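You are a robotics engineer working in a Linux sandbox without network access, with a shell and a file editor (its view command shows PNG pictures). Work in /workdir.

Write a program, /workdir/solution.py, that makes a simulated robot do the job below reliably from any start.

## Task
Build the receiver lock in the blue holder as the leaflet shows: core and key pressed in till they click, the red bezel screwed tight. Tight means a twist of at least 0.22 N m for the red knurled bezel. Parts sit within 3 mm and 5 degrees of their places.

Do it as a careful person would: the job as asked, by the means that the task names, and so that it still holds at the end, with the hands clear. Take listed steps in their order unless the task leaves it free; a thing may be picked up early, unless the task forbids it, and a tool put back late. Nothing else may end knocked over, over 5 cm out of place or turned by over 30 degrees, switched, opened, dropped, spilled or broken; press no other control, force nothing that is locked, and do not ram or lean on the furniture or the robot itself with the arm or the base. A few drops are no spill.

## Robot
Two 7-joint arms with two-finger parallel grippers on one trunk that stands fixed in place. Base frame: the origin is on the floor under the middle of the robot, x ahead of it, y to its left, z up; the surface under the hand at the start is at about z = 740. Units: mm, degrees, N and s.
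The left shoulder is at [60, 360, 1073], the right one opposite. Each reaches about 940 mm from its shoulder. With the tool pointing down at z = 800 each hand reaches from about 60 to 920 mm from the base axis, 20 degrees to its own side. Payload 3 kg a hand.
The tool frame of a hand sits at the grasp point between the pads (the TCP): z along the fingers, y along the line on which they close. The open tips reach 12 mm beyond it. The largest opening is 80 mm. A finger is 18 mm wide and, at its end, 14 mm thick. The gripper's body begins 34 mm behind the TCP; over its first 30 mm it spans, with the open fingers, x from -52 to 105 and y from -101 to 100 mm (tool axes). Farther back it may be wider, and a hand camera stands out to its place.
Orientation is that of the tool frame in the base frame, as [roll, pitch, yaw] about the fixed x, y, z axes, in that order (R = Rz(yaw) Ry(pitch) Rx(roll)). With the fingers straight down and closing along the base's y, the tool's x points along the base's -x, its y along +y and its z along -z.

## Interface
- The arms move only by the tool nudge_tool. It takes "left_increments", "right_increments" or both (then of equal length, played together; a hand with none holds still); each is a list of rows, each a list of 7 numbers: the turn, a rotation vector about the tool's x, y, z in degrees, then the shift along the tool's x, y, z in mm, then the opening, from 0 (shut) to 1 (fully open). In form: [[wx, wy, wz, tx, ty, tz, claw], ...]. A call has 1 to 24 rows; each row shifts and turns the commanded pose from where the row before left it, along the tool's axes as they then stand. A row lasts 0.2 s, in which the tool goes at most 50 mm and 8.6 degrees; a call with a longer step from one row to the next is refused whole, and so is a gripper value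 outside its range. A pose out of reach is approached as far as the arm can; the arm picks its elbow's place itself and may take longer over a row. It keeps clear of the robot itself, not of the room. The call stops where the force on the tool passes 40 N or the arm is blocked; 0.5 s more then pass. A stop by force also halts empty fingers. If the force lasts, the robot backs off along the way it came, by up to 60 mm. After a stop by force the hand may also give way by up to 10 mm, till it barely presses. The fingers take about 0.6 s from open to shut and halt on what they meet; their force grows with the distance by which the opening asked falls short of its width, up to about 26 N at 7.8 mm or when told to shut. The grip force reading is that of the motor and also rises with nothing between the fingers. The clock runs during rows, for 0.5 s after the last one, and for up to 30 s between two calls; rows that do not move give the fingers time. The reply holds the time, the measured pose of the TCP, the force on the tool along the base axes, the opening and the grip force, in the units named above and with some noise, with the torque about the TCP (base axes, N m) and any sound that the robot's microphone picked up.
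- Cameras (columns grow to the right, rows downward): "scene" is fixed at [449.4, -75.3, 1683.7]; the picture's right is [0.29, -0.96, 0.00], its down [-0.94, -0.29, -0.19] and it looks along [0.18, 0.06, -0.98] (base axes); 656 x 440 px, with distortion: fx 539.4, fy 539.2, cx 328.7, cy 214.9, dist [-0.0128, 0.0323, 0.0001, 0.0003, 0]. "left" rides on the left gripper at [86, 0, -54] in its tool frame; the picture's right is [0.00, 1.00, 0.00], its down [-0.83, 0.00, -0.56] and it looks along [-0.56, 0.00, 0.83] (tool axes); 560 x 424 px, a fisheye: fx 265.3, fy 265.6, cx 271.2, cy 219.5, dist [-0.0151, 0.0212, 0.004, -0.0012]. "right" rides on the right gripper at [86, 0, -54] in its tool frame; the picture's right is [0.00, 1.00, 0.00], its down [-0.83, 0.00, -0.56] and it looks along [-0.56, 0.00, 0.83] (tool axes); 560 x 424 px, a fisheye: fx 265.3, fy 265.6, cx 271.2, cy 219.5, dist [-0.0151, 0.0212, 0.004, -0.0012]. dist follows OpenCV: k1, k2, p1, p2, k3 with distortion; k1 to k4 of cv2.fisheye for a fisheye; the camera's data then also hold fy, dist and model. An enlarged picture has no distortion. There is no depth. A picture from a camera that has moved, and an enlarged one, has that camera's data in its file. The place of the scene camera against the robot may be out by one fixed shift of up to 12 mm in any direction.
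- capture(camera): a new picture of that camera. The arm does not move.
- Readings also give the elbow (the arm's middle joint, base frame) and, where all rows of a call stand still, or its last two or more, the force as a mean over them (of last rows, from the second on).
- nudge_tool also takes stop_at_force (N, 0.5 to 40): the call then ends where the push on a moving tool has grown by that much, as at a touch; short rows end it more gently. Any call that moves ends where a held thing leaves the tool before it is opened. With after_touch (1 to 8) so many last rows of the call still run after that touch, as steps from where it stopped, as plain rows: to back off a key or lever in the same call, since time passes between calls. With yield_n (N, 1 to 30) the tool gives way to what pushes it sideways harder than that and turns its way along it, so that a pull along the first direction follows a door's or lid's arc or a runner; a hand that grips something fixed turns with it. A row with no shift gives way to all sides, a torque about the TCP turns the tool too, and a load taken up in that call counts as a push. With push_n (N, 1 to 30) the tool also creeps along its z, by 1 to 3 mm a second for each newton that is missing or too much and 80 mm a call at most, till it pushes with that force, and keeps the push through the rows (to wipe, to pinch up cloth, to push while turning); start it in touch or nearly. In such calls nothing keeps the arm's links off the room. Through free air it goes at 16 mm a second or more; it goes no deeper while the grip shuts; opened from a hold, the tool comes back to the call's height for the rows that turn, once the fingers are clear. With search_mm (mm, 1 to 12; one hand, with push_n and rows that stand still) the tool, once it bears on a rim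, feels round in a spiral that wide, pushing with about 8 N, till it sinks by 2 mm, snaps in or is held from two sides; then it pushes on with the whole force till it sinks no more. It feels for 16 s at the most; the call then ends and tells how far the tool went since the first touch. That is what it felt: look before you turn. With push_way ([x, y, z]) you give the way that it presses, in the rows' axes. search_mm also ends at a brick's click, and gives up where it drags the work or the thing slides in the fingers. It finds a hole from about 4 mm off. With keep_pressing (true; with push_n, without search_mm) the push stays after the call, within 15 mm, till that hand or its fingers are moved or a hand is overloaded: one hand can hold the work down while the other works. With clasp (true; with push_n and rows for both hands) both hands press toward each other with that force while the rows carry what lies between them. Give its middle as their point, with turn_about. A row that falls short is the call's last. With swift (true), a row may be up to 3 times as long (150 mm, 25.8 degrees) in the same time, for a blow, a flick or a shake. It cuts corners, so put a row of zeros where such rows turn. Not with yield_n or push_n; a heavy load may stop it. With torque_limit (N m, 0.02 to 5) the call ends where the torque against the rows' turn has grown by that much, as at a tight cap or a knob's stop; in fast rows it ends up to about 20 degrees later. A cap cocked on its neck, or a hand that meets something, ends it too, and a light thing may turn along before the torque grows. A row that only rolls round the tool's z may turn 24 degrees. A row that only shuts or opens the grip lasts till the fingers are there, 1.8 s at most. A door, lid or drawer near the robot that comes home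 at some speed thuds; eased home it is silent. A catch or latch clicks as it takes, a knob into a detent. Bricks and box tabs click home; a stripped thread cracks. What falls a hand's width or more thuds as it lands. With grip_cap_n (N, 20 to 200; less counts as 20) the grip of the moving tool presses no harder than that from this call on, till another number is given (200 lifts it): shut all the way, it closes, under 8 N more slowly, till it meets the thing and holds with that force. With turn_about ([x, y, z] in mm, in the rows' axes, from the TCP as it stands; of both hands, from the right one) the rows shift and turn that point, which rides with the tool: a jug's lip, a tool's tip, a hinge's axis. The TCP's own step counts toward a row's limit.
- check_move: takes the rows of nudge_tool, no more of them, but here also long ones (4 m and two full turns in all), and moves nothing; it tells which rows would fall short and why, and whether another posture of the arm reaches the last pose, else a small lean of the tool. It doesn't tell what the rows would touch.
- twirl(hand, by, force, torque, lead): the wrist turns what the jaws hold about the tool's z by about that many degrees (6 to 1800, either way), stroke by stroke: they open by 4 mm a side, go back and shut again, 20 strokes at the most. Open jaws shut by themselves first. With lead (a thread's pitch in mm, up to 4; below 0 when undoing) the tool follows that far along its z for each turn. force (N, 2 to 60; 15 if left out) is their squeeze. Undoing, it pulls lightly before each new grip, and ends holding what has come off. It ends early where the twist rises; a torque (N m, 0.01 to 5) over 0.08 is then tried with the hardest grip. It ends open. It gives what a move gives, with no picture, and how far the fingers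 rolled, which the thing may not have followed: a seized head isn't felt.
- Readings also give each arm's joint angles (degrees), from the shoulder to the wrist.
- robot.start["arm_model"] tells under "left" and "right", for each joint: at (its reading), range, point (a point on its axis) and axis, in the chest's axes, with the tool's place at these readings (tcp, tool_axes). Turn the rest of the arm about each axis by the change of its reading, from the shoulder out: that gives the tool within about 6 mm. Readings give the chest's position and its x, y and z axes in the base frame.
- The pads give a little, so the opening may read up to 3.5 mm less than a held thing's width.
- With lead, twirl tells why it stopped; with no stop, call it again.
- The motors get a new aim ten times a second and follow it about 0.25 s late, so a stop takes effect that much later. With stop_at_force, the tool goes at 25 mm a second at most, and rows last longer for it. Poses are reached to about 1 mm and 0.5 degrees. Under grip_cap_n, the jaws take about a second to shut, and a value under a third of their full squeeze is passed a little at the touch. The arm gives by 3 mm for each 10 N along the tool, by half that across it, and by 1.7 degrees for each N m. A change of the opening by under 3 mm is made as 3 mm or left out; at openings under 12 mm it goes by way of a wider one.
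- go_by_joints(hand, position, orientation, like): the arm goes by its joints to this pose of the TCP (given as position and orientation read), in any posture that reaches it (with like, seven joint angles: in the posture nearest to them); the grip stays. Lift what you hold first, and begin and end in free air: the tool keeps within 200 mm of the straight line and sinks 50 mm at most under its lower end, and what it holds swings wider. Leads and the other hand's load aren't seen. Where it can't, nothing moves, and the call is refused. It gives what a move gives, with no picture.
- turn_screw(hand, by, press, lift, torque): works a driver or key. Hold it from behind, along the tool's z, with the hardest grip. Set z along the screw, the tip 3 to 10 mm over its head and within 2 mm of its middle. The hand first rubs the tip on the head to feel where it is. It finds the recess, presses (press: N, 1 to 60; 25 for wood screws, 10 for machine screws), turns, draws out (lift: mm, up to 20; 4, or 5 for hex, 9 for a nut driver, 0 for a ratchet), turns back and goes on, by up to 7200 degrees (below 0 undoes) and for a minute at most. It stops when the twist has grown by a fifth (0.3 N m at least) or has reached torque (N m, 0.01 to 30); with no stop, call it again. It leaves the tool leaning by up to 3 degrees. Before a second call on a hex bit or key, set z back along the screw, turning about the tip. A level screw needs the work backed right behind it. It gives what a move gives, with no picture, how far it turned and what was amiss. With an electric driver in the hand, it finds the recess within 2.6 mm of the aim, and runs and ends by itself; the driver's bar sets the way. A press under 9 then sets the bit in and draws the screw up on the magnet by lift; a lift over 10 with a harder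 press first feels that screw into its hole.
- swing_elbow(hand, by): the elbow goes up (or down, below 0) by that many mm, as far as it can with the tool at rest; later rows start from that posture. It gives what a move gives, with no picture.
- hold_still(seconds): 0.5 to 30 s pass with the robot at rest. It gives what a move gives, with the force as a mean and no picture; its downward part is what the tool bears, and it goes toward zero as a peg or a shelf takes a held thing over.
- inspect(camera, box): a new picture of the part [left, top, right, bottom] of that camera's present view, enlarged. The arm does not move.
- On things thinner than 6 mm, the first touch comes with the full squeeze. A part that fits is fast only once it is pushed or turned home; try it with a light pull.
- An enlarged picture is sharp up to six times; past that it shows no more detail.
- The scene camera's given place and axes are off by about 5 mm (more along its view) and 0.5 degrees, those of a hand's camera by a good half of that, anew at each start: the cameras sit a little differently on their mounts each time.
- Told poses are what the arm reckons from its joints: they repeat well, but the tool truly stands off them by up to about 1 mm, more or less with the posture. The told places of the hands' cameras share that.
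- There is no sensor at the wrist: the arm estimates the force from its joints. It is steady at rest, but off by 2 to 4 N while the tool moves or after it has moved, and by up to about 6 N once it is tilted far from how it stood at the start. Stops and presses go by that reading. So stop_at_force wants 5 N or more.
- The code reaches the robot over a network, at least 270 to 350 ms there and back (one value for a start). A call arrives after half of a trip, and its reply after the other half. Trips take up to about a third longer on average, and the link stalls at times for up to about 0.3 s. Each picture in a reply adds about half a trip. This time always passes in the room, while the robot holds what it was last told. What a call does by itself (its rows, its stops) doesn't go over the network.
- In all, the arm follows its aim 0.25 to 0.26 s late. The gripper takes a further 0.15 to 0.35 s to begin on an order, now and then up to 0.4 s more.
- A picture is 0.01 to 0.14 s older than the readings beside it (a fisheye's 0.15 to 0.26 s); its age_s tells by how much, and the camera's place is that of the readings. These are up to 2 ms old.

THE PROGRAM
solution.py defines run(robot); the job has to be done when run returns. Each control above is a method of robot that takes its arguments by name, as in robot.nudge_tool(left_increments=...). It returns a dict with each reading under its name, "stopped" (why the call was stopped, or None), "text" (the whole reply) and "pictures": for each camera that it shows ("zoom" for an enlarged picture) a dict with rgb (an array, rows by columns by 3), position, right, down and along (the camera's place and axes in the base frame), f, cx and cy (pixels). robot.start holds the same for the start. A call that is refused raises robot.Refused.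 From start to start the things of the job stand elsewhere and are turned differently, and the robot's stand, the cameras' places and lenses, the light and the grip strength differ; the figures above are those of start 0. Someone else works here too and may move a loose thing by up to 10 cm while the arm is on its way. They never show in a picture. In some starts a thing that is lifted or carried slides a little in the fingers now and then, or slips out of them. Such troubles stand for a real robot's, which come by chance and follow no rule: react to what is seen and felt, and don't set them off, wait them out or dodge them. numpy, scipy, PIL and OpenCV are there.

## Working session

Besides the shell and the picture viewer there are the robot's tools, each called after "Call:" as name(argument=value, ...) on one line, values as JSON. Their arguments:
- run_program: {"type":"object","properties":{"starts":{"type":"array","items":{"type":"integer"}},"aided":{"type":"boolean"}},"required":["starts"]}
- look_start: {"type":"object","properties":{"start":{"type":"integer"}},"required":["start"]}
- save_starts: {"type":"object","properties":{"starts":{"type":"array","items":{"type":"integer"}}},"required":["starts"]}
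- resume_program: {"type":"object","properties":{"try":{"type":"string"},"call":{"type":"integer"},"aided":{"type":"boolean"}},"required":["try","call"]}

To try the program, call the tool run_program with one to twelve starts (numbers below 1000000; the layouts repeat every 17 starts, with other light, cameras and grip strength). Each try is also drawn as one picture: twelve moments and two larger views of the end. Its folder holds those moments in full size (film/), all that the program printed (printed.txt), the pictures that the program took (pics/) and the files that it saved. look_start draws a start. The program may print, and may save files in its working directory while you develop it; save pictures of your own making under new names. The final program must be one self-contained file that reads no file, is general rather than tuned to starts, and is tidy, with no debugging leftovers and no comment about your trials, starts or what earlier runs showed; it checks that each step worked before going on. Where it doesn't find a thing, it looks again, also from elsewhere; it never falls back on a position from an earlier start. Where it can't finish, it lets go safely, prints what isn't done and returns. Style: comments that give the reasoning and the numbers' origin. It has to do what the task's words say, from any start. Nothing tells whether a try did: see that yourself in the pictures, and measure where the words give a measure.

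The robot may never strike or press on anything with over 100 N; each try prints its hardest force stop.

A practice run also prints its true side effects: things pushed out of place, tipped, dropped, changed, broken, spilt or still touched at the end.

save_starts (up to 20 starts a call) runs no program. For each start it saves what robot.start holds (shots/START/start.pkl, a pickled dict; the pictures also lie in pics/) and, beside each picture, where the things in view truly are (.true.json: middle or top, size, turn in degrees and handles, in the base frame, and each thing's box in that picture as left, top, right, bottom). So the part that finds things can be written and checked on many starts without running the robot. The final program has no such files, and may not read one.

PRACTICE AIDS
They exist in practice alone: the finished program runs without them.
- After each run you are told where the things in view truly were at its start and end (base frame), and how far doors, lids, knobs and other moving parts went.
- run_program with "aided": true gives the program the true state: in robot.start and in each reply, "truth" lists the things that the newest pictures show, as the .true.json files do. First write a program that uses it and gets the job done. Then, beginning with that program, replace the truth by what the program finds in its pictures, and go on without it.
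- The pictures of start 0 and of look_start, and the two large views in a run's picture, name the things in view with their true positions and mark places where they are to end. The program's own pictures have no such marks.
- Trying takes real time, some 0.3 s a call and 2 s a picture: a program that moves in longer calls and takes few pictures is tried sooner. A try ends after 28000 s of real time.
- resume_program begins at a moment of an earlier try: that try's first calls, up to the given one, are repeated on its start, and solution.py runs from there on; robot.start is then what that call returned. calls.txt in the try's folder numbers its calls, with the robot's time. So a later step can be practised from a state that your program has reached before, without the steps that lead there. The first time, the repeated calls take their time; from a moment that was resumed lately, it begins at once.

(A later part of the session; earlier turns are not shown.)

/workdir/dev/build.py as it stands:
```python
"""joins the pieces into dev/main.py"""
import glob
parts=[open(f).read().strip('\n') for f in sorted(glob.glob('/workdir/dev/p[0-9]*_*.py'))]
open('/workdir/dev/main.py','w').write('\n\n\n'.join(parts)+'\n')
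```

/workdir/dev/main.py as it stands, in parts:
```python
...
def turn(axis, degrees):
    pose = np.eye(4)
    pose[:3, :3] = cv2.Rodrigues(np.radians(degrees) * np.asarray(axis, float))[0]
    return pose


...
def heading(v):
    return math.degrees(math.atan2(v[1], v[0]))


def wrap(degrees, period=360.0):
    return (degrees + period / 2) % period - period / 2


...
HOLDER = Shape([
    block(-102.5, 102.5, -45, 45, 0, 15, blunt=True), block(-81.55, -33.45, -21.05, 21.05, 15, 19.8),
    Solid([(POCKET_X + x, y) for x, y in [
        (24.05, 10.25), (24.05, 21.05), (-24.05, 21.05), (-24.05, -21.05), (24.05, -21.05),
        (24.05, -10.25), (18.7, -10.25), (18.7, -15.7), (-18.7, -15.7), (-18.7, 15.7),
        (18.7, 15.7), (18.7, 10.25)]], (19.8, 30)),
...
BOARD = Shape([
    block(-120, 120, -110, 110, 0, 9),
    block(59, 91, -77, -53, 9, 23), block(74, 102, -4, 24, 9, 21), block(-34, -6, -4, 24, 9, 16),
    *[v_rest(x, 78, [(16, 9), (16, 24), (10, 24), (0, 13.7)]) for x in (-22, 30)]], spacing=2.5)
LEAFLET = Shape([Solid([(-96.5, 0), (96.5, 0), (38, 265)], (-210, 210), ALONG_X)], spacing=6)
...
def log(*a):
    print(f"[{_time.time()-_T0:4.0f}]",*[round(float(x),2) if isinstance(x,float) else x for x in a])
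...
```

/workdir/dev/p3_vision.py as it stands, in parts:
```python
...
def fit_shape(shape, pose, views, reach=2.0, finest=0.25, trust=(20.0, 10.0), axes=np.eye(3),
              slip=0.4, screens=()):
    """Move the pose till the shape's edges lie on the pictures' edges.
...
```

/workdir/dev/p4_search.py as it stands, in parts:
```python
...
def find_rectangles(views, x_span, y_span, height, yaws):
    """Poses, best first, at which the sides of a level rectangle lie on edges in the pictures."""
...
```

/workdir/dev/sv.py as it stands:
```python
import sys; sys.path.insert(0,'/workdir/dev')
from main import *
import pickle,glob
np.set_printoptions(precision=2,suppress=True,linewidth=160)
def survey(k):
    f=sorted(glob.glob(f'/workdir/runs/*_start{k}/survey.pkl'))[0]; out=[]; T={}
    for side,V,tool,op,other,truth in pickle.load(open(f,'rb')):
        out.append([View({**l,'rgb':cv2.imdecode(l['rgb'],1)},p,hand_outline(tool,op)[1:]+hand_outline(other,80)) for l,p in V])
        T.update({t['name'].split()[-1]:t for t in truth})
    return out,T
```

```bash
cd /workdir; cat >> dev/p4_search.py <<'E'


def find_fixture(name, views, screens=()):
    """The best fit of the holder, the board or the leaflet to wide and enlarged pictures."""
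    shape, height, yaws, turns = {
        "holder": (HOLDER, 15, range(0, 180, 3), (0, 180)),
        "board": (BOARD, 9, range(0, 180, 3), (0, 180)),
        "leaflet": (LEAFLET, 0, range(-136, -43, 2), (0,))}[name]
    spans = np.array([shape.low, shape.high]).T[:2]
    if name == "leaflet":  # only its foot lies on the table
        spans[1, 1] = spans[1, 0] + 1.5
    wide = [view for view in views if view.lens.get("model") == "fisheye"]
    level = dict(trust=((0.1, 0.1, 5), (15, 15, 0.5)), slip=1.5, screens=screens)
    fits = [fit_shape(shape, pose @ turn(Z, angle), wide, reach=14, finest=2.5, **level)
            for pose in find_rectangles(wide, *spans, height, yaws)[:5] for angle in turns]
    fits.sort(key=lambda fit: -fit.score)
    log(name, [(round(float(f.share),2), int(f.length)) for f in fits])
    return max((fit_shape(shape, fit.pose, views, reach=6, finest=0.8, **level) for fit in fits[:3]),
               key=lambda fit: fit.score)
E
python3 dev/build.py; cat > dev/t12.py <<'E'
from sv import *
import time
for k in range(17):
    V,T=survey(k); W=V[0]+V[1]; out=[]
    for n in ('holder','board','leaflet'):
        t=time.time(); f=find_fixture(n,W); p=f.pose
        out.append((n,round(float(f.share),2),int(f.length),(p[:2,3]-T[n]['centre'][:2]).round().tolist(),round(wrap(heading(p[:3,0])-T[n]['yaw'])),round(time.time()-t,1)))
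    print(k,out)
E
cd dev; python3 t12.py > ../tmp/o.txt; grep -v '^\[' ../tmp/o.txt; grep '^\[' ../tmp/o.txt | head -9
```

```text
0 [('holder', 0.32, 3877, [-1.0, 5.0], -3, 1.7), ('board', 0.53, 6188, [1.0, -0.0], 0, 1.4), ('leaflet', 0.37, 1676, [5.0, -1.0], 0, 0.9)]
1 [('holder', 0.57, 3804, [-1.0, 1.0], 0, 1.4), ('board', 0.53, 5667, [-0.0, 0.0], 1, 1.3), ('leaflet', 0.33, 1446, [1.0, 0.0], 0, 0.7)]
2 [('holder', 0.52, 3947, [0.0, 1.0], 0, 1.4), ('board', 0.5, 4330, [-0.0, -2.0], 1, 1.2), ('leaflet', 0.47, 1692, [-3.0, -0.0], 0, 0.7)]
3 [('holder', 0.58, 3740, [-2.0, -1.0], 0, 1.4), ('board', 0.52, 7382, [-2.0, -1.0], 0, 1.2), ('leaflet', 0.25, 1740, [4.0, -1.0], 0, 0.7)]
4 [('holder', 0.51, 3653, [-1.0, -0.0], 0, 1.4), ('board', 0.53, 7056, [-0.0, -1.0], 0, 1.1), ('leaflet', 0.26, 1705, [3.0, -1.0], 0, 0.6)]
5 [('holder', 0.11, 2159, [264.0, 12.0], -88, 1.4), ('board', 0.55, 7794, [-2.0, -2.0], 0, 1.2), ('leaflet', 0.26, 1409, [-1.0, -1.0], 0, 0.6)]
6 [('holder', 0.55, 3496, [0.0, -2.0], 0, 1.5), ('board', 0.51, 4819, [-1.0, -2.0], 0, 1.3), ('leaflet', 0.53, 1773, [4.0, -1.0], 0, 0.7)]
7 [('holder', 0.45, 3216, [-0.0, 1.0], 0, 1.4), ('board', 0.55, 7148, [-1.0, -0.0], 0, 1.2), ('leaflet', 0.28, 1737, [3.0, 1.0], 0, 0.7)]
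8 [('holder', 0.45, 3650, [-1.0, -1.0], 0, 1.3), ('board', 0.49, 6891, [0.0, -2.0], 0, 1.1), ('leaflet', 0.33, 1671, [1.0, -2.0], 0, 0.6)]
9 [('holder', 0.54, 3840, [-1.0, 1.0], 0, 1.5), ('board', 0.44, 4196, [-1.0, 0.0], 0, 1.1), ('leaflet', 0.72, 1075, [5.0, 0.0], -1, 0.7)]
10 [('holder', 0.59, 4144, [-1.0, 0.0], 0, 1.3), ('board', 0.55, 6493, [0.0, -1.0], 0, 1.2), ('leaflet', 0.45, 1389, [0.0, 0.0], 1, 0.7)]
11 [('holder', 0.45, 3103, [-1.0, -3.0], 0, 1.3), ('board', 0.54, 7836, [1.0, -1.0], 0, 1.2), ('leaflet', 0.36, 1470, [6.0, 1.0], 0, 0.7)]
12 [('holder', 0.54, 3340, [-1.0, 5.0], 0, 1.5), ('board', 0.45, 6070, [-1.0, 0.0], 0, 1.3), ('leaflet', 0.58, 2046, [4.0, 1.0], 0, 0.7)]
13 [('holder', 0.55, 3478, [0.0, -0.0], 1, 1.4), ('board', 0.53, 6597, [-0.0, -0.0], 1, 1.2), ('leaflet', 0.59, 1799, [5.0, 0.0], 0, 0.7)]
14 [('holder', 0.51, 3709, [2.0, -0.0], 0, 1.4), ('board', 0.51, 6038, [3.0, 1.0], 0, 1.2), ('leaflet', 0.57, 799, [-2.0, 1.0], 0, 0.7)]
15 [('holder', 0.51, 3651, [-1.0, 0.0], 0, 1.4), ('board', 0.55, 5298, [-1.0, -0.0], 0, 1.2), ('leaflet', 0.35, 1551, [2.0, -1.0], 0, 0.7)]
16 [('holder', 0.54, 5282, [-1.0, 2.0], -1, 1.4), ('board', 0.47, 5669, [0.0, -0.0], 0, 1.2), ('leaflet', 0.6, 1451, [1.0, -0.0], -1, 0.6)]
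[   1] holder [(0.52, 2100), (0.25, 2115), (0.22, 2083), (0.19, 2128), (0.16, 2029), (0.16, 2125), (0.15, 2126), (0.15, 2125), (0.12, 2125), (0.1, 2114)]
[   3] board [(0.59, 3245), (0.43, 2992), (0.28, 4019), (0.28, 4023), (0.18, 2906), (0.2, 3396), (0.19, 3243), (0.21, 3943), (0.16, 2982), (0.2, 3757)]
[   4] leaflet [(0.54, 1303), (0.34, 1393), (0.19, 1402), (0.07, 1191), (0.06, 1348)]
[   5] holder [(0.59, 2074), (0.29, 2059), (0.19, 1784), (0.19, 1889), (0.16, 1701), (0.15, 2102), (0.14, 2077), (0.14, 2055), (0.12, 2104), (0.08, 1946)]
[   6] board [(0.55, 2752), (0.48, 2265), (0.23, 3458), (0.22, 3847), (0.21, 3728), (0.2, 3526), (0.21, 3966), (0.18, 3938), (0.16, 3774), (0.15, 3720)]
[   7] leaflet [(0.49, 1154), (0.17, 1342), (0.09, 1209), (0.1, 1317), (0.1, 1324)]
[   8] holder [(0.61, 2081), (0.27, 2114), (0.23, 1888), (0.18, 2121), (0.18, 2118), (0.17, 2122), (0.14, 1946), (0.14, 2119), (0.12, 2125), (0.12, 2118)]
[  10] board [(0.57, 1956), (0.44, 1928), (0.26, 3586), (0.23, 3554), (0.24, 4048), (0.2, 3407), (0.22, 4049), (0.19, 3787), (0.18, 3599), (0.19, 3758)]
[  11] leaflet [(0.58, 1237), (0.53, 962), (0.16, 1364), (0.1, 1090), (0.11, 1525)]
```

```bash
cd /workdir; ls -la dev; wc -l dev/*.py
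```

```text
total 288
drwxr-xr-x 3 agent agent  4096 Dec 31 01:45 .
drwxr-xr-x 8 agent agent  4096 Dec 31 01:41 ..
drwxr-xr-x 2 agent agent  4096 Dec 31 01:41 __pycache__
-rw-r--r-- 1 agent agent   209 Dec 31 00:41 build.py
-rw-r--r-- 1 agent agent  5061 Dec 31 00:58 exp.py
-rw-r--r-- 1 agent agent  3233 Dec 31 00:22 lib0.py
-rw-r--r-- 1 agent agent 78804 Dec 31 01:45 main.py
-rw-r--r-- 1 agent agent   808 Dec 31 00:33 meas.py
-rw-r--r-- 1 agent agent  4484 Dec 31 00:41 models_dev.py
-rw-r--r-- 1 agent agent   823 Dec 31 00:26 mont.py
-rw-r--r-- 1 agent agent 16039 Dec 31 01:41 p1_geometry.py
-rw-r--r-- 1 agent agent  7308 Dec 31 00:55 p2_models.py
-rw-r--r-- 1 agent agent 13632 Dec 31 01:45 p3_vision.py
-rw-r--r-- 1 agent agent  3406 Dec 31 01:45 p4_search.py
-rw-r--r-- 1 agent agent 16323 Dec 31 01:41 p5_arm.py
-rw-r--r-- 1 agent agent  7435 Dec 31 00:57 p6_grips.py
-rw-r--r-- 1 agent agent 14092 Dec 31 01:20 p7_job.py
-rw-r--r-- 1 agent agent   555 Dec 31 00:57 p9_dev.py
-rw-r--r-- 1 agent agent  3371 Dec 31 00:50 parts_dev.py
-rw-r--r-- 1 agent agent  1296 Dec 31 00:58 rec.py
-rw-r--r-- 1 agent agent   511 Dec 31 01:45 sv.py
-rw-r--r-- 1 agent agent  2100 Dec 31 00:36 t1.py
-rw-r--r-- 1 agent agent   961 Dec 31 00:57 t10.py
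-rw-r--r-- 1 agent agent   980 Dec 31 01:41 t11.py
-rw-r--r-- 1 agent agent   374 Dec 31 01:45 t12.py
-rw-r--r-- 1 agent agent   486 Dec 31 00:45 t2.py
-rw-r--r-- 1 agent agent  1621 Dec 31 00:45 t3.py
-rw-r--r-- 1 agent agent   545 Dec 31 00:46 t4.py
-rw-r--r-- 1 agent agent  3495 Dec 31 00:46 t5.py
-rw-r--r-- 1 agent agent   886 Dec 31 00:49 t6.py
-rw-r--r-- 1 agent agent  1667 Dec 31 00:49 t7.py
-rw-r--r-- 1 agent agent  1354 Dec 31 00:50 t8.py
-rw-r--r-- 1 agent agent   466 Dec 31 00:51 t9.py
-rw-r--r-- 1 agent agent  1599 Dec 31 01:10 x1.py
-rw-r--r-- 1 agent agent  1557 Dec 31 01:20 x2.py
-rw-r--r-- 1 agent agent  1972 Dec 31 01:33 x3.py
-rw-r--r-- 1 agent agent   810 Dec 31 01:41 x4.py
     4 dev/build.py
    79 dev/exp.py
    63 dev/lib0.py
  1632 dev/main.py
    15 dev/meas.py
    67 dev/models_dev.py
    16 dev/mont.py
   367 dev/p1_geometry.py
   149 dev/p2_models.py
   261 dev/p3_vision.py
    61 dev/p4_search.py
   343 dev/p5_arm.py
   149 dev/p6_grips.py
   278 dev/p7_job.py
    10 dev/p9_dev.py
    47 dev/parts_dev.py
    31 dev/rec.py
    10 dev/sv.py
    36 dev/t1.py
    19 dev/t10.py
    17 dev/t11.py
     8 dev/t12.py
    11 dev/t2.py
    32 dev/t3.py
    10 dev/t4.py
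    66 dev/t5.py
    17 dev/t6.py
    20 dev/t7.py
    21 dev/t8.py
     8 dev/t9.py
    23 dev/x1.py
    23 dev/x2.py
    27 dev/x3.py
    11 dev/x4.py
  3931 total
```

```bash
cd /workdir; cat dev/p1_geometry.py dev/p2_models.py
```

```text
import math
from functools import cache, cached_property
from itertools import product

import cv2
import numpy as np
from scipy.ndimage import map_coordinates
from scipy.sparse import csr_matrix
from scipy.spatial.transform import Rotation

# ----------------------------------------------------------------------------
# Poses: 4 x 4 matrices, in mm and degrees
# ----------------------------------------------------------------------------

X, Y, Z = np.eye(3)


def unit(v):
    v = np.asarray(v, float)
    return v / (np.linalg.norm(v, axis=-1, keepdims=True) + 1e-12)


def shift(x=0.0, y=0.0, z=0.0):
    pose = np.eye(4)
    pose[:3, 3] = x, y, z
    return pose


def turn(axis, degrees):
    pose = np.eye(4)
    pose[:3, :3] = cv2.Rodrigues(np.radians(degrees) * np.asarray(axis, float))[0]
    return pose


def frame(x, y, z, origin=(0, 0, 0)):
    pose = np.eye(4)
    pose[:3] = np.stack([x, y, z, origin], axis=1)
    return pose


def inverse(pose):
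    back = np.eye(4)
    back[:3, :3] = pose[:3, :3].T
    back[:3, 3] = -pose[:3, :3].T @ pose[:3, 3]
    return back


def apply(pose, points):
    return np.asarray(points, float) @ pose[:3, :3].T + pose[:3, 3]


def turn_of(pose):
    """The pose's rotation vector, in degrees."""
    return Rotation.from_matrix(pose[:3, :3]).as_rotvec(degrees=True)


def distance_between(a, b):
    """How far two poses are apart, in mm; a degree counts as one."""
    step = inverse(a) @ b
    return max(np.linalg.norm(step[:3, 3]), np.linalg.norm(turn_of(step)))


def angle_between(a, b):
    return math.degrees(math.acos(np.clip(unit(a) @ unit(b), -1, 1)))


def heading(v):
    return math.degrees(math.atan2(v[1], v[0]))


def wrap(degrees, period=360.0):
    return (degrees + period / 2) % period - period / 2


def about(point, motion):
    """The motion, made about a point instead of the origin."""
    return shift(*point) @ motion @ shift(*-np.asarray(point, float))


def twist(step):
    """The motion for six numbers: a rotation vector in radians and a shift."""
    return shift(*step[3:]) @ turn(step[:3], math.degrees(1))


# ----------------------------------------------------------------------------
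# Shapes: they give edges to match in pictures and distances to keep clear of
# ----------------------------------------------------------------------------

CONVEX, CONCAVE, SMOOTH, ALWAYS = range(4)


def rectangle(x0, x1, y0, y1, radius=0.0):
    if not radius:
        return [(x0, y0), (x1, y0), (x1, y1), (x0, y1)]
    centres = rectangle(x0 + radius, x1 - radius, y0 + radius, y1 - radius)
    return [(x + radius * math.cos(a), y + radius * math.sin(a))
            for k, (x, y) in enumerate(centres)
            for a in np.radians(180 + 90 * k + np.linspace(0, 90, 5))]


def stations(length, spacing):
    """Fractions of a length, about one spacing apart and clear of its ends."""
    count = max(1, round(length / spacing))
    return (np.arange(count) + 0.5) / count


class Solid:
    """An anticlockwise outline, drawn out over a span of z or, with no span, turned about z.

    A cut is taken away from the other solids of its shape. A blunt solid has no edges to go by.
    """

    def __init__(self, outline, span=None, pose=np.eye(4), cut=False, blunt=False):
        self.outline, self.span = np.array(outline, float), span
        self.pose, self.cut, self.blunt = pose, cut, blunt
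        self.sides = np.roll(self.outline, -1, axis=0) - self.outline
        self.normals = unit(self.sides[:, ::-1] * [1, -1])
        (x0, y0), (x1, y1) = self.outline.min(axis=0), self.outline.max(axis=0)
        limits = ((x0, x1), (y0, y1), span) if span else ((-x1, x1), (-x1, x1), (y0, y1))
        corners = apply(pose, np.stack(np.meshgrid(*limits), axis=-1).reshape(-1, 3))
        self.low, self.high = corners.min(axis=0), corners.max(axis=0)

    @cached_property
    def table(self):
        """Signed distance to the outline on a grid that reaches 15 mm beyond it."""
        low, high = self.outline.min(axis=0) - 15, self.outline.max(axis=0) + 15
        cell = max(0.2, (high - low).max() / 250)
        grid = np.stack(np.meshgrid(*[np.arange(a, b, cell) for a, b in zip(low, high)],
                                    indexing="ij"), axis=-1)
        nearest, inside = np.full(grid.shape[:2], 1e9), np.zeros(grid.shape[:2], bool)
        for start, side in zip(self.outline, self.sides):
            offset = grid - start
            if side[1]:
                part = offset[..., 1] / side[1]
                within = (offset[..., 1] >= 0) != (offset[..., 1] >= side[1])
                inside ^= within & (offset[..., 0] < part * side[0])
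            if self.span or start[0] or side[0]:  # the axis of a turned solid is no surface
                foot = np.clip(offset @ side / (side @ side), 0, 1)[..., None] * side
                nearest = np.minimum(nearest, np.linalg.norm(offset - foot, axis=-1))
        return low, cell, np.where(inside, -nearest, nearest)

    def distance(self, points):
        local = apply(inverse(self.pose), points).T
        flat = local[:2] if self.span else np.stack([np.hypot(local[0], local[1]), local[2]])
        low, cell, table = self.table
        index = (flat - low[:, None]) / cell
        held = np.clip(index, 0, np.array(table.shape)[:, None] - 1)
        distance = map_coordinates(table, held, order=1) + cell * np.hypot(*(index - held))
        if not self.span:
            return distance
        ends = np.maximum(self.span[0] - local[2], local[2] - self.span[1])
        return np.where((distance > 0) & (ends > 0), np.hypot(distance, ends),
                        np.maximum(distance, ends))

    def edges(self, spacing):
        """Rows of point, direction, the normals of the two faces that meet there, and kind."""
        rows = []
        for k, (corner, side) in enumerate(zip(self.outline, self.sides)):
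            before, after = self.normals[k - 1], self.normals[k]
            kind = CONVEX if before @ side < 0 else CONCAVE
            if self.span:
                z0, z1 = self.span
                kind = SMOOTH if before @ after > 0.9 else kind
                for s in stations(z1 - z0, spacing):
                    rows.append([*corner, z0 + s * (z1 - z0), *Z, *before, 0, *after, 0, kind])
                for s in stations(np.linalg.norm(side), spacing):
                    for z, face in ((z0, -Z), (z1, Z)):
                        rows.append([*(corner + s * side), z, *unit(side), 0, *after, 0, *face,
                                     CONVEX])
            elif corner[0] > 0:
                for a in 2 * np.pi * stations(2 * np.pi * corner[0], spacing):
                    c, s = math.cos(a), math.sin(a)
                    rows.append([v for r, z in (corner,) for v in (r * c, r * s, z)] + [-s, c, 0]
                                + [v for r, z in (before, after) for v in (r * c, r * s, z)]
                                + [kind])
        rows = np.array(rows)
        rows[:, :12] = (rows[:, :12].reshape(-1, 3) @ self.pose[:3, :3].T).reshape(-1, 12)
        rows[:, :3] += self.pose[:3, 3]
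        if self.cut:
            rows[:, 12] = ALWAYS
        return rows

    def meridian(self, spacing):
        """Rows of point, direction and normal along the outline."""
        return np.array([[*(corner + s * side), *unit(side), *normal]
                         for corner, side, normal in zip(self.outline, self.sides, self.normals)
                         for s in stations(np.linalg.norm(side), spacing)])

    def skin(self, spacing):
        """Points spread over the surface, corners included."""
        rim = np.vstack([self.outline, self.meridian(spacing)[:, :2]])
        if self.span:
            levels = np.linspace(*self.span, 2 + int((self.span[1] - self.span[0]) / spacing))
            grid = np.stack(np.meshgrid(*[a + (b - a) * stations(b - a, spacing) for a, b in
                                          zip(rim.min(axis=0), rim.max(axis=0))]), axis=-1)
            points = [(*p, z) for p in rim for z in levels]
            points += [(*p, z) for p in grid.reshape(-1, 2) for z in self.span]
        else:
            points = [(r * math.cos(a), r * math.sin(a), z) for r, z in rim
                      for a in 2 * np.pi * stations(2 * np.pi * r, spacing)]
        points = apply(self.pose, points)
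        return points[np.abs(self.distance(points)) < 0.05 * spacing + 0.1]


def block(x0, x1, y0, y1, z0, z1, radius=0.0, **more):
    return Solid(rectangle(x0, x1, y0, y1, radius), (z0, z1), **more)


class Shape:
    """Solids less cuts.

    The spacing is that of the edge points and sets the detail. The period is the turn about z
    after which the shape looks the same; it is 0 for a round one.
    """

    def __init__(self, solids, spacing=0.8, period=360):
        self.solids, self.spacing, self.period = solids, spacing, period
        self.low = np.min([s.low for s in solids if not s.cut], axis=0)
        self.high = np.max([s.high for s in solids if not s.cut], axis=0)
        self.middle = (self.low + self.high) / 2
        self.radius = np.linalg.norm(self.high - self.low) / 2

    def distance(self, points):
        distance = np.min([s.distance(points) for s in self.solids if not s.cut], axis=0)
        for solid in self.solids:
            if solid.cut:
                distance = np.maximum(distance, -solid.distance(points))
        return distance

    def on_surface(self, points):
        return np.abs(self.distance(points)) < 0.3

    @cached_property
    def skin(self):
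        points = np.vstack([s.skin(2.5 * self.spacing) for s in self.solids if not s.cut])
        return points[self.on_surface(points)]

    @cached_property
    def creases(self):
        rows = np.vstack([s.edges(self.spacing) for s in self.solids if not s.blunt])
        for solid in self.solids:
            if solid.cut:
                rows = rows[(rows[:, 12] == ALWAYS) | (solid.distance(rows[:, :3]) > -0.07)]
        points = rows[:, :3]
        # Where two solids join flush, or a cut runs out into the air, nothing is to be seen:
        # there the distance is the same on both sides of the line, across it and in depth.
        across = [rows[:, 6:9], rows[:, 9:12]]
        bend = sum(self.distance(points + 0.7 * n) + self.distance(points - 0.7 * n)
                   - 2 * self.distance(points) for n in across)
        sharp = (np.abs(bend) > 0.08) | (rows[:, 12] == SMOOTH)
        return rows[self.on_surface(points) & sharp]

    @cached_property
    def flanks(self):
        """The outer faces of the turned solids, whose contours depend on the viewpoint."""
        rows = [s.meridian(self.spacing) for s in self.solids if not s.span and not s.cut]
        rows = np.vstack(rows) if rows else np.zeros((0, 6))
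        return rows[rows[:, 4] > 0.1]

    @cached_property
    def voxels(self):
        """What is solid, shrunk so far that a grazing line of sight passes."""
        cell = 0.4 * self.spacing
        solid = np.zeros(np.ceil((self.high - self.low) / cell).astype(int) + 1, bool)
        for part in sorted(self.solids, key=lambda s: s.cut):
            first = np.maximum((part.low - self.low) / cell - 1, 0).astype(int)
            last = np.minimum((part.high - self.low) / cell + 2, solid.shape).astype(int)
            box = tuple(slice(a, b) for a, b in zip(first, last))
            depth = -part.distance(np.mgrid[box].reshape(3, -1).T * cell + self.low)
            depth = depth.reshape(last - first)
            if part.cut:
                solid[box] &= depth < -0.8 * cell
            else:
                solid[box] |= depth > 0.8 * cell
        return cell, solid

    def hides(self, points, eye):
        """Whether this shape lies between each point and the eye."""
        rays = unit(eye - points) + 1e-9
        a, b = (self.low - points) / rays, (self.high - points) / rays
        enter = np.maximum(np.minimum(a, b).max(axis=1), 0)
        leave = np.maximum(a, b).min(axis=1)
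        covered, crossing = np.zeros(len(points), bool), enter < leave
        if crossing.any():
            cell, solid = self.voxels
            enter, leave = enter[crossing, None], leave[crossing, None]
            count = min(60, 2 + int((leave - enter).max() / self.spacing))
            along = enter + (leave - enter) * stations(count, 1) ** 1.3
            samples = points[crossing, None] + along[..., None] * rays[crossing, None]
            index = np.rint((samples - self.low) / cell).astype(int)
            covered[crossing] = solid[index[..., 0], index[..., 1], index[..., 2]].any(axis=1)
        return covered

    def edges_from(self, eye):
        """Points and directions of the edges and contours that show from there."""
        rows = self.creases
        sight = eye - rows[:, :3]
        facing = sum((sight * rows[:, k:k + 3]).sum(axis=1) > 0 for k in (6, 9))
        shown = np.choose(rows[:, 12].astype(int), [facing > 0, facing == 2, facing == 1, True])
        found = [rows[shown, :6]]
        r, z, dr, dz, nr, nz = self.flanks.T
        cosine = (r - nz * (eye[2] - z) / nr) / max(math.hypot(eye[0], eye[1]), 1e-6)
        for side in (-1, 1):
            a = math.atan2(eye[1], eye[0]) + side * np.arccos(np.clip(cosine, -1, 1))
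            c, s = np.cos(a), np.sin(a)
            found.append(np.stack([r * c, r * s, z, dr * c, dr * s, dz], 1)[np.abs(cosine) < 1])
        found = np.vstack(found)
        found = found[~self.hides(found[:, :3], eye)]
        return found[:, :3], found[:, 3:]


class Lines:
    """Straight edges that always show; they stand in for a shape in a fit."""

    def __init__(self, ends, spacing):
        self.spacing = spacing
        self.rows = np.array([[*(a + s * (b - a)), *unit(b - a)] for a, b in np.array(ends, float)
                              for s in stations(np.linalg.norm(b - a), spacing)])
        self.middle = self.rows[:, :3].mean(axis=0)

    def edges_from(self, _eye):
        return self.rows[:, :3], self.rows[:, 3:]


class Group:
    """(shape, pose) pairs that move as one; they stand in for a shape in a fit."""

    def __init__(self, members):
        self.members, self.spacing = members, members[0][0].spacing
        self.middle = np.mean([apply(pose, shape.middle) for shape, pose in members], axis=0)

    def edges_from(self, eye):
        found = []
        for shape, pose in self.members:
            points, directions = shape.edges_from(apply(inverse(pose), eye))
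            points, directions = apply(pose, points), directions @ pose[:3, :3].T
            shown = ~hidden([m for m in self.members if m[0] is not shape], points, eye)
            found.append(np.hstack([points, directions])[shown])
        found = np.vstack(found)
        return found[:, :3], found[:, 3:]


def hidden(things, points, eye):
    """Whether any of the (shape, pose) pairs lies between each point and the eye."""
    covered = np.zeros(len(points), bool)
    for shape, pose in things:
        back = inverse(pose)
        covered[~covered] = shape.hides(apply(back, points[~covered]), apply(back, eye))
    return covered


def clearance(poses, points, things, limit=20.0):
    """For each pose, how near the points carried by it come to the (shape, pose) pairs."""
    poses = np.reshape(poses, (-1, 4, 4))
    nearest = np.full(len(poses), limit)
    middle = points.mean(axis=0)
    radius = np.linalg.norm(points - middle, axis=1).max()
    for shape, pose in things:
        relative = inverse(pose) @ poses
        centres = relative[:, :3, :3] @ middle + relative[:, :3, 3]
        outside = centres - np.clip(centres, shape.low, shape.high)
        near = np.flatnonzero(np.linalg.norm(outside, axis=1) < radius + limit)
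        local = points @ relative[near, :3, :3].transpose(0, 2, 1) + relative[near, None, :3, 3]
        close = ((local > shape.low - limit) & (local < shape.high + limit)).all(axis=2)
        if close.any():
            np.minimum.at(nearest, near[np.nonzero(close)[0]], shape.distance(local[close]))
    return nearest
# ----------------------------------------------------------------------------
# The things, in mm, as measured in enlarged pictures taken from several sides.
# A part's z is its axis, pointing up as it is built in; its x lies along the holder.
# ----------------------------------------------------------------------------

TABLE_Z = 740.0
TABLE = (Shape([block(0, 1500, -1000, 1000, -200, 0)]), shift(z=TABLE_Z))
ALONG_X = frame(Y, Z, X)  # for outlines in y and z
ALONG_Y = frame(X, Z, -Y)  # for outlines in x and z


def both_sides(half):
    """An outline from its right half, which runs upward."""
    return half + [(-x, y) for x, y in reversed(half) if x]


def v_rest(x, y, half):
    return Solid(both_sides(half), (x - 3.05, x + 3.05), shift(y=y) @ ALONG_X)


POCKET_X = -57.5
HOLDER = Shape([
    block(-102.5, 102.5, -45, 45, 0, 15, blunt=True), block(-81.55, -33.45, -21.05, 21.05, 15, 19.8),
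    Solid([(POCKET_X + x, y) for x, y in [
        (24.05, 10.25), (24.05, 21.05), (-24.05, 21.05), (-24.05, -21.05), (24.05, -21.05),
        (24.05, -10.25), (18.7, -10.25), (18.7, -15.7), (-18.7, -15.7), (-18.7, 15.7),
        (18.7, 15.7), (18.7, 10.25)]], (19.8, 30)),
    *[v_rest(x, 0, [(15.1, 15), (15.1, 31.8), (12.1, 31.8), (0, 19.5)]) for x in (1.55, 45.55)],
    block(48.65, 98.7, -7.1, 7.1, 15, 18.5)], spacing=1.5)

BOARD = Shape([
    block(-120, 120, -110, 110, 0, 9),
    block(59, 91, -77, -53, 9, 23), block(74, 102, -4, 24, 9, 21), block(-34, -6, -4, 24, 9, 16),
    *[v_rest(x, 78, [(16, 9), (16, 24), (10, 24), (0, 13.7)]) for x in (-22, 30)]], spacing=2.5)

LEAFLET = Shape([Solid([(-96.5, 0), (96.5, 0), (38, 265)], (-210, 210), ALONG_X)], spacing=6)

SHELL = Shape([
    block(-18, 18, -15, 15, 0, 24, radius=4),
    Solid([(10.1, 24), (14.96, 24), (14.96, 49), (13.96, 50), (12.9, 50), (12.9, 59.3), (12.2, 60),
           (10.9, 60), (10.1, 59.2)]),
    Solid([(0, -18), (6, -18), (6, 18), (0, 18)], pose=shift(z=11) @ ALONG_X, cut=True),
    Solid([(0, 20), (10.1, 20), (10.1, 25), (0, 25)], cut=True, blunt=True),
    block(-2.46, 2.46, 9.8, 12.9, 55.8, 60.1, cut=True),
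    block(-2.46, 2.46, -12.9, -9.8, 55.8, 60.1, cut=True)], period=180)

PIN = Shape([Solid([
    (0, 0), (3.6, 0), (5, 2), (5, 7.5), (3.2, 7.5), (3.2, 16.6), (5, 16.6), (5, 30.4), (7.2, 30.4),
    (8, 31.2), (8, 119.9), (11.9, 119.9), (11.9, 128.3), (10.2, 130), (0, 130)])], 1.0, period=0)

PLUNGER = Shape([Solid([
    (0, 0), (2.2, 0), (3.2, 1), (3.2, 5.3), (8.88, 5.3), (9.87, 6.3), (9.87, 18.7), (9.27, 19.3),
    (0, 19.3)])], period=0)

BARREL = Shape([
    Solid([(6.53, 0), (8.88, 0), (9.9, 1), (9.9, 26), (7.35, 26), (6.53, 25.2)]),
    block(-1.85, 1.85, 9.6, 12.35, 22, 26), block(-1.85, 1.85, -12.35, -9.6, 22, 26),
    block(6.2, 9.9, -2, 2, 22.5, 26.1, cut=True), block(-9.9, -6.2, -2, 2, 22.5, 26.1, cut=True)],
    period=180)

CORE = Shape([
    Solid([(0, 0), (4.85, 0), (6.2, 1.36), (6.2, 4), (5.7, 4), (5.7, 5.1), (6.2, 5.1), (6.2, 22),
           (9.5, 22), (9.5, 23.75), (7.62, 23.75), (7.62, 26), (7.42, 26), (7.42, 31.3), (6.85, 32),
           (0, 32)]),
    block(6, 9.35, -1.4, 1.4, 19, 22), block(-9.35, -6, -1.4, 1.4, 19, 22),
    block(-4.05, 4.05, -1.35, 1.35, 8, 32.05, cut=True)], period=180)

BOOT = Shape([Solid([
    (15.2, 1), (16.2, 0), (17.3, 0), (17.9, 0.6), (17.9, 25.4), (17.3, 26), (16.2, 26),
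    (15.2, 25)])], period=0)

BEZEL = Shape([Solid([
    (13.3, 0), (17.5, 0), (18.03, 0.5), (18.03, 13.6), (16.63, 15), (8.55, 15), (8.55, 12.5),
    (13.3, 12.5)])], period=0)

KEY = Shape([
    Solid(both_sides([(6.8, 28.2), (11.8, 33.2), (11.8, 48.8), (7.5, 53)]), (-2.87, 2.87), ALONG_Y),
    Solid(both_sides([(1, 0), (3.07, 3), (3.07, 24.2), (6.55, 24.2), (6.55, 28.2)]), (-1, 1),
          ALONG_Y)], period=180)

# The gripper, in the tool frame; one finger, with its pad's face at y = 0.
TIP_Z = 12.2
FINGER = Shape([
    Solid(both_sides([(8.6, -6.3), (8.6, 7.5), (7.2, 10.8), (4, TIP_Z)]), (-14.3, 0), ALONG_Y),
    Solid([(8.2, -6.3), (17.5, -22), (11, -23), (11, -34), (26, -34), (26, -22), (16, -6.3)],
          (-9.5, 9.5), ALONG_X)], spacing=1.2)
HAND = Shape([
    block(-19, 19, -101, 101, -108, -34), block(-52, -28, -17, 17, -80, -44),
    block(78, 111, -16, 16, -84, -46), block(19, 95, -8, 8, -98, -66),
    block(-30, 30, -90, 90, -160, -108), Solid([(0, -300), (46, -300), (46, -108), (0, -108)])],
    spacing=5)
MOUNT = shift(86, 0, -54) @ turn(Y, -34.22) @ turn(Z, 90)  # the hand's camera, as it is told
DOWN = frame(-X, Y, -Z)  # fingers down, camera toward the robot


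def finger_poses(tool, opening):
    return [tool @ side @ shift(y=opening / 2) for side in (np.eye(4), turn(Z, 180))]


def hand_outline(tool, opening):
    return [(HAND, tool)] + [(FINGER, pose) for pose in finger_poses(tool, opening)]


def pad_lines(opening):
    """The borders of the black pads and of the white fingertips, as the hand's camera sees them."""
    ends = np.array([
        [(-7.6, 8.16, -6.3), (7.6, 8.16, -6.3)], [(8.6, 9.39, -5.3), (8.6, 9.39, 7)],
        [(8.6, 14.29, -5.3), (8.6, 14.29, 7)], [(-8.6, 0.5, -6.3), (-8.6, 7.6, -6.3)],
        [(8.6, 0.5, -6.3), (8.6, 9, -6.3)], [(8.6, 1, 8.95), (8.6, 13.3, 8.95)]])
    ends[..., 1] += opening / 2
    return Lines([*ends, *(ends * [1, -1, 1])], spacing=0.5)


class Part:
    """How a part is handled.

    zones: where pads may press, as (from z, to z, width, roll); at roll 0 they close along y,
        and None stands for any roll.
    hold: the grip for building it in, as (height on the axis, the tool's z there, leans).
    seat: its place when built in, in the frame of the shell.
    mouth: how far above that place it may first touch the rest.
    drop: how far above that place it is guided well enough to be let go.
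    stances: the leans of its axis at which it rests on the table.
    """

    def __init__(self, name, shape, zones, hold, seat, mouth, drop, stances):
        self.name, self.shape, self.zones, self.hold = name, shape, zones, hold
        self.seat, self.mouth, self.drop, self.stances = seat, mouth, drop, stances


LEANS = (0, -10, 10, -20, 20, -30, 30)
PIN_STROKE = 33  # the pin is laid on the rests with its tip 2.6 mm short of the shell
SHELL_SEAT = shift(POCKET_X, 0, 19.8)  # in the frame of the holder
PARTS = [  # in the order of the leaflet
    Part("shell", SHELL, [(25, 49, 30, None), (1, 23, 30, 0), (1, 23, 36, 90), (51, 59, 25.8, None)],
         (42, 3, LEANS), shift(), 10.2, 0, (0, 90, 180)),
    Part("pin", PIN, [(45, 110, 16, None)], (70, 3, (90, -90, 75, -75, 105, -105)),
         shift(18 - 30.4, 0, 11) @ ALONG_X, 8, 0, (87.5,)),
    Part("plunger", PLUNGER, [(6.3, 18.7, 19.7, None)], (15.5, 9, (0,)),
         shift(z=14.7), 45.3, 35.5, (0, 90, 180)),
    Part("barrel", BARREL, [(1, 26, 19.8, None)], (22.2, 9, (0,)),
         shift(z=34), 26, 12, (0, 90, 180)),
    Part("core", CORE, [(24, 31.4, 15, None), (1.4, 21, 12.4, None)], (27.8, 9, (0,)),
         shift(z=38), 22, 3, (0, 81, 180)),
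    Part("boot", BOOT, [(1, 25, 35.8, None)], (15, 9, (0,)), shift(z=24), 46, 28, (0, 90, 180)),
    Part("bezel", BEZEL, [(0.5, 13.6, 36, None)], (6.5, 9, (0,)),
         shift(z=49.5), 20.5, 11, (0, 180)),
    Part("key", KEY, [(29, 52, 5.8, 0), (33, 49, 23.6, 90)], (44, 3, LEANS),
         shift(z=45.8), 24.2, 0, (90,))]
```

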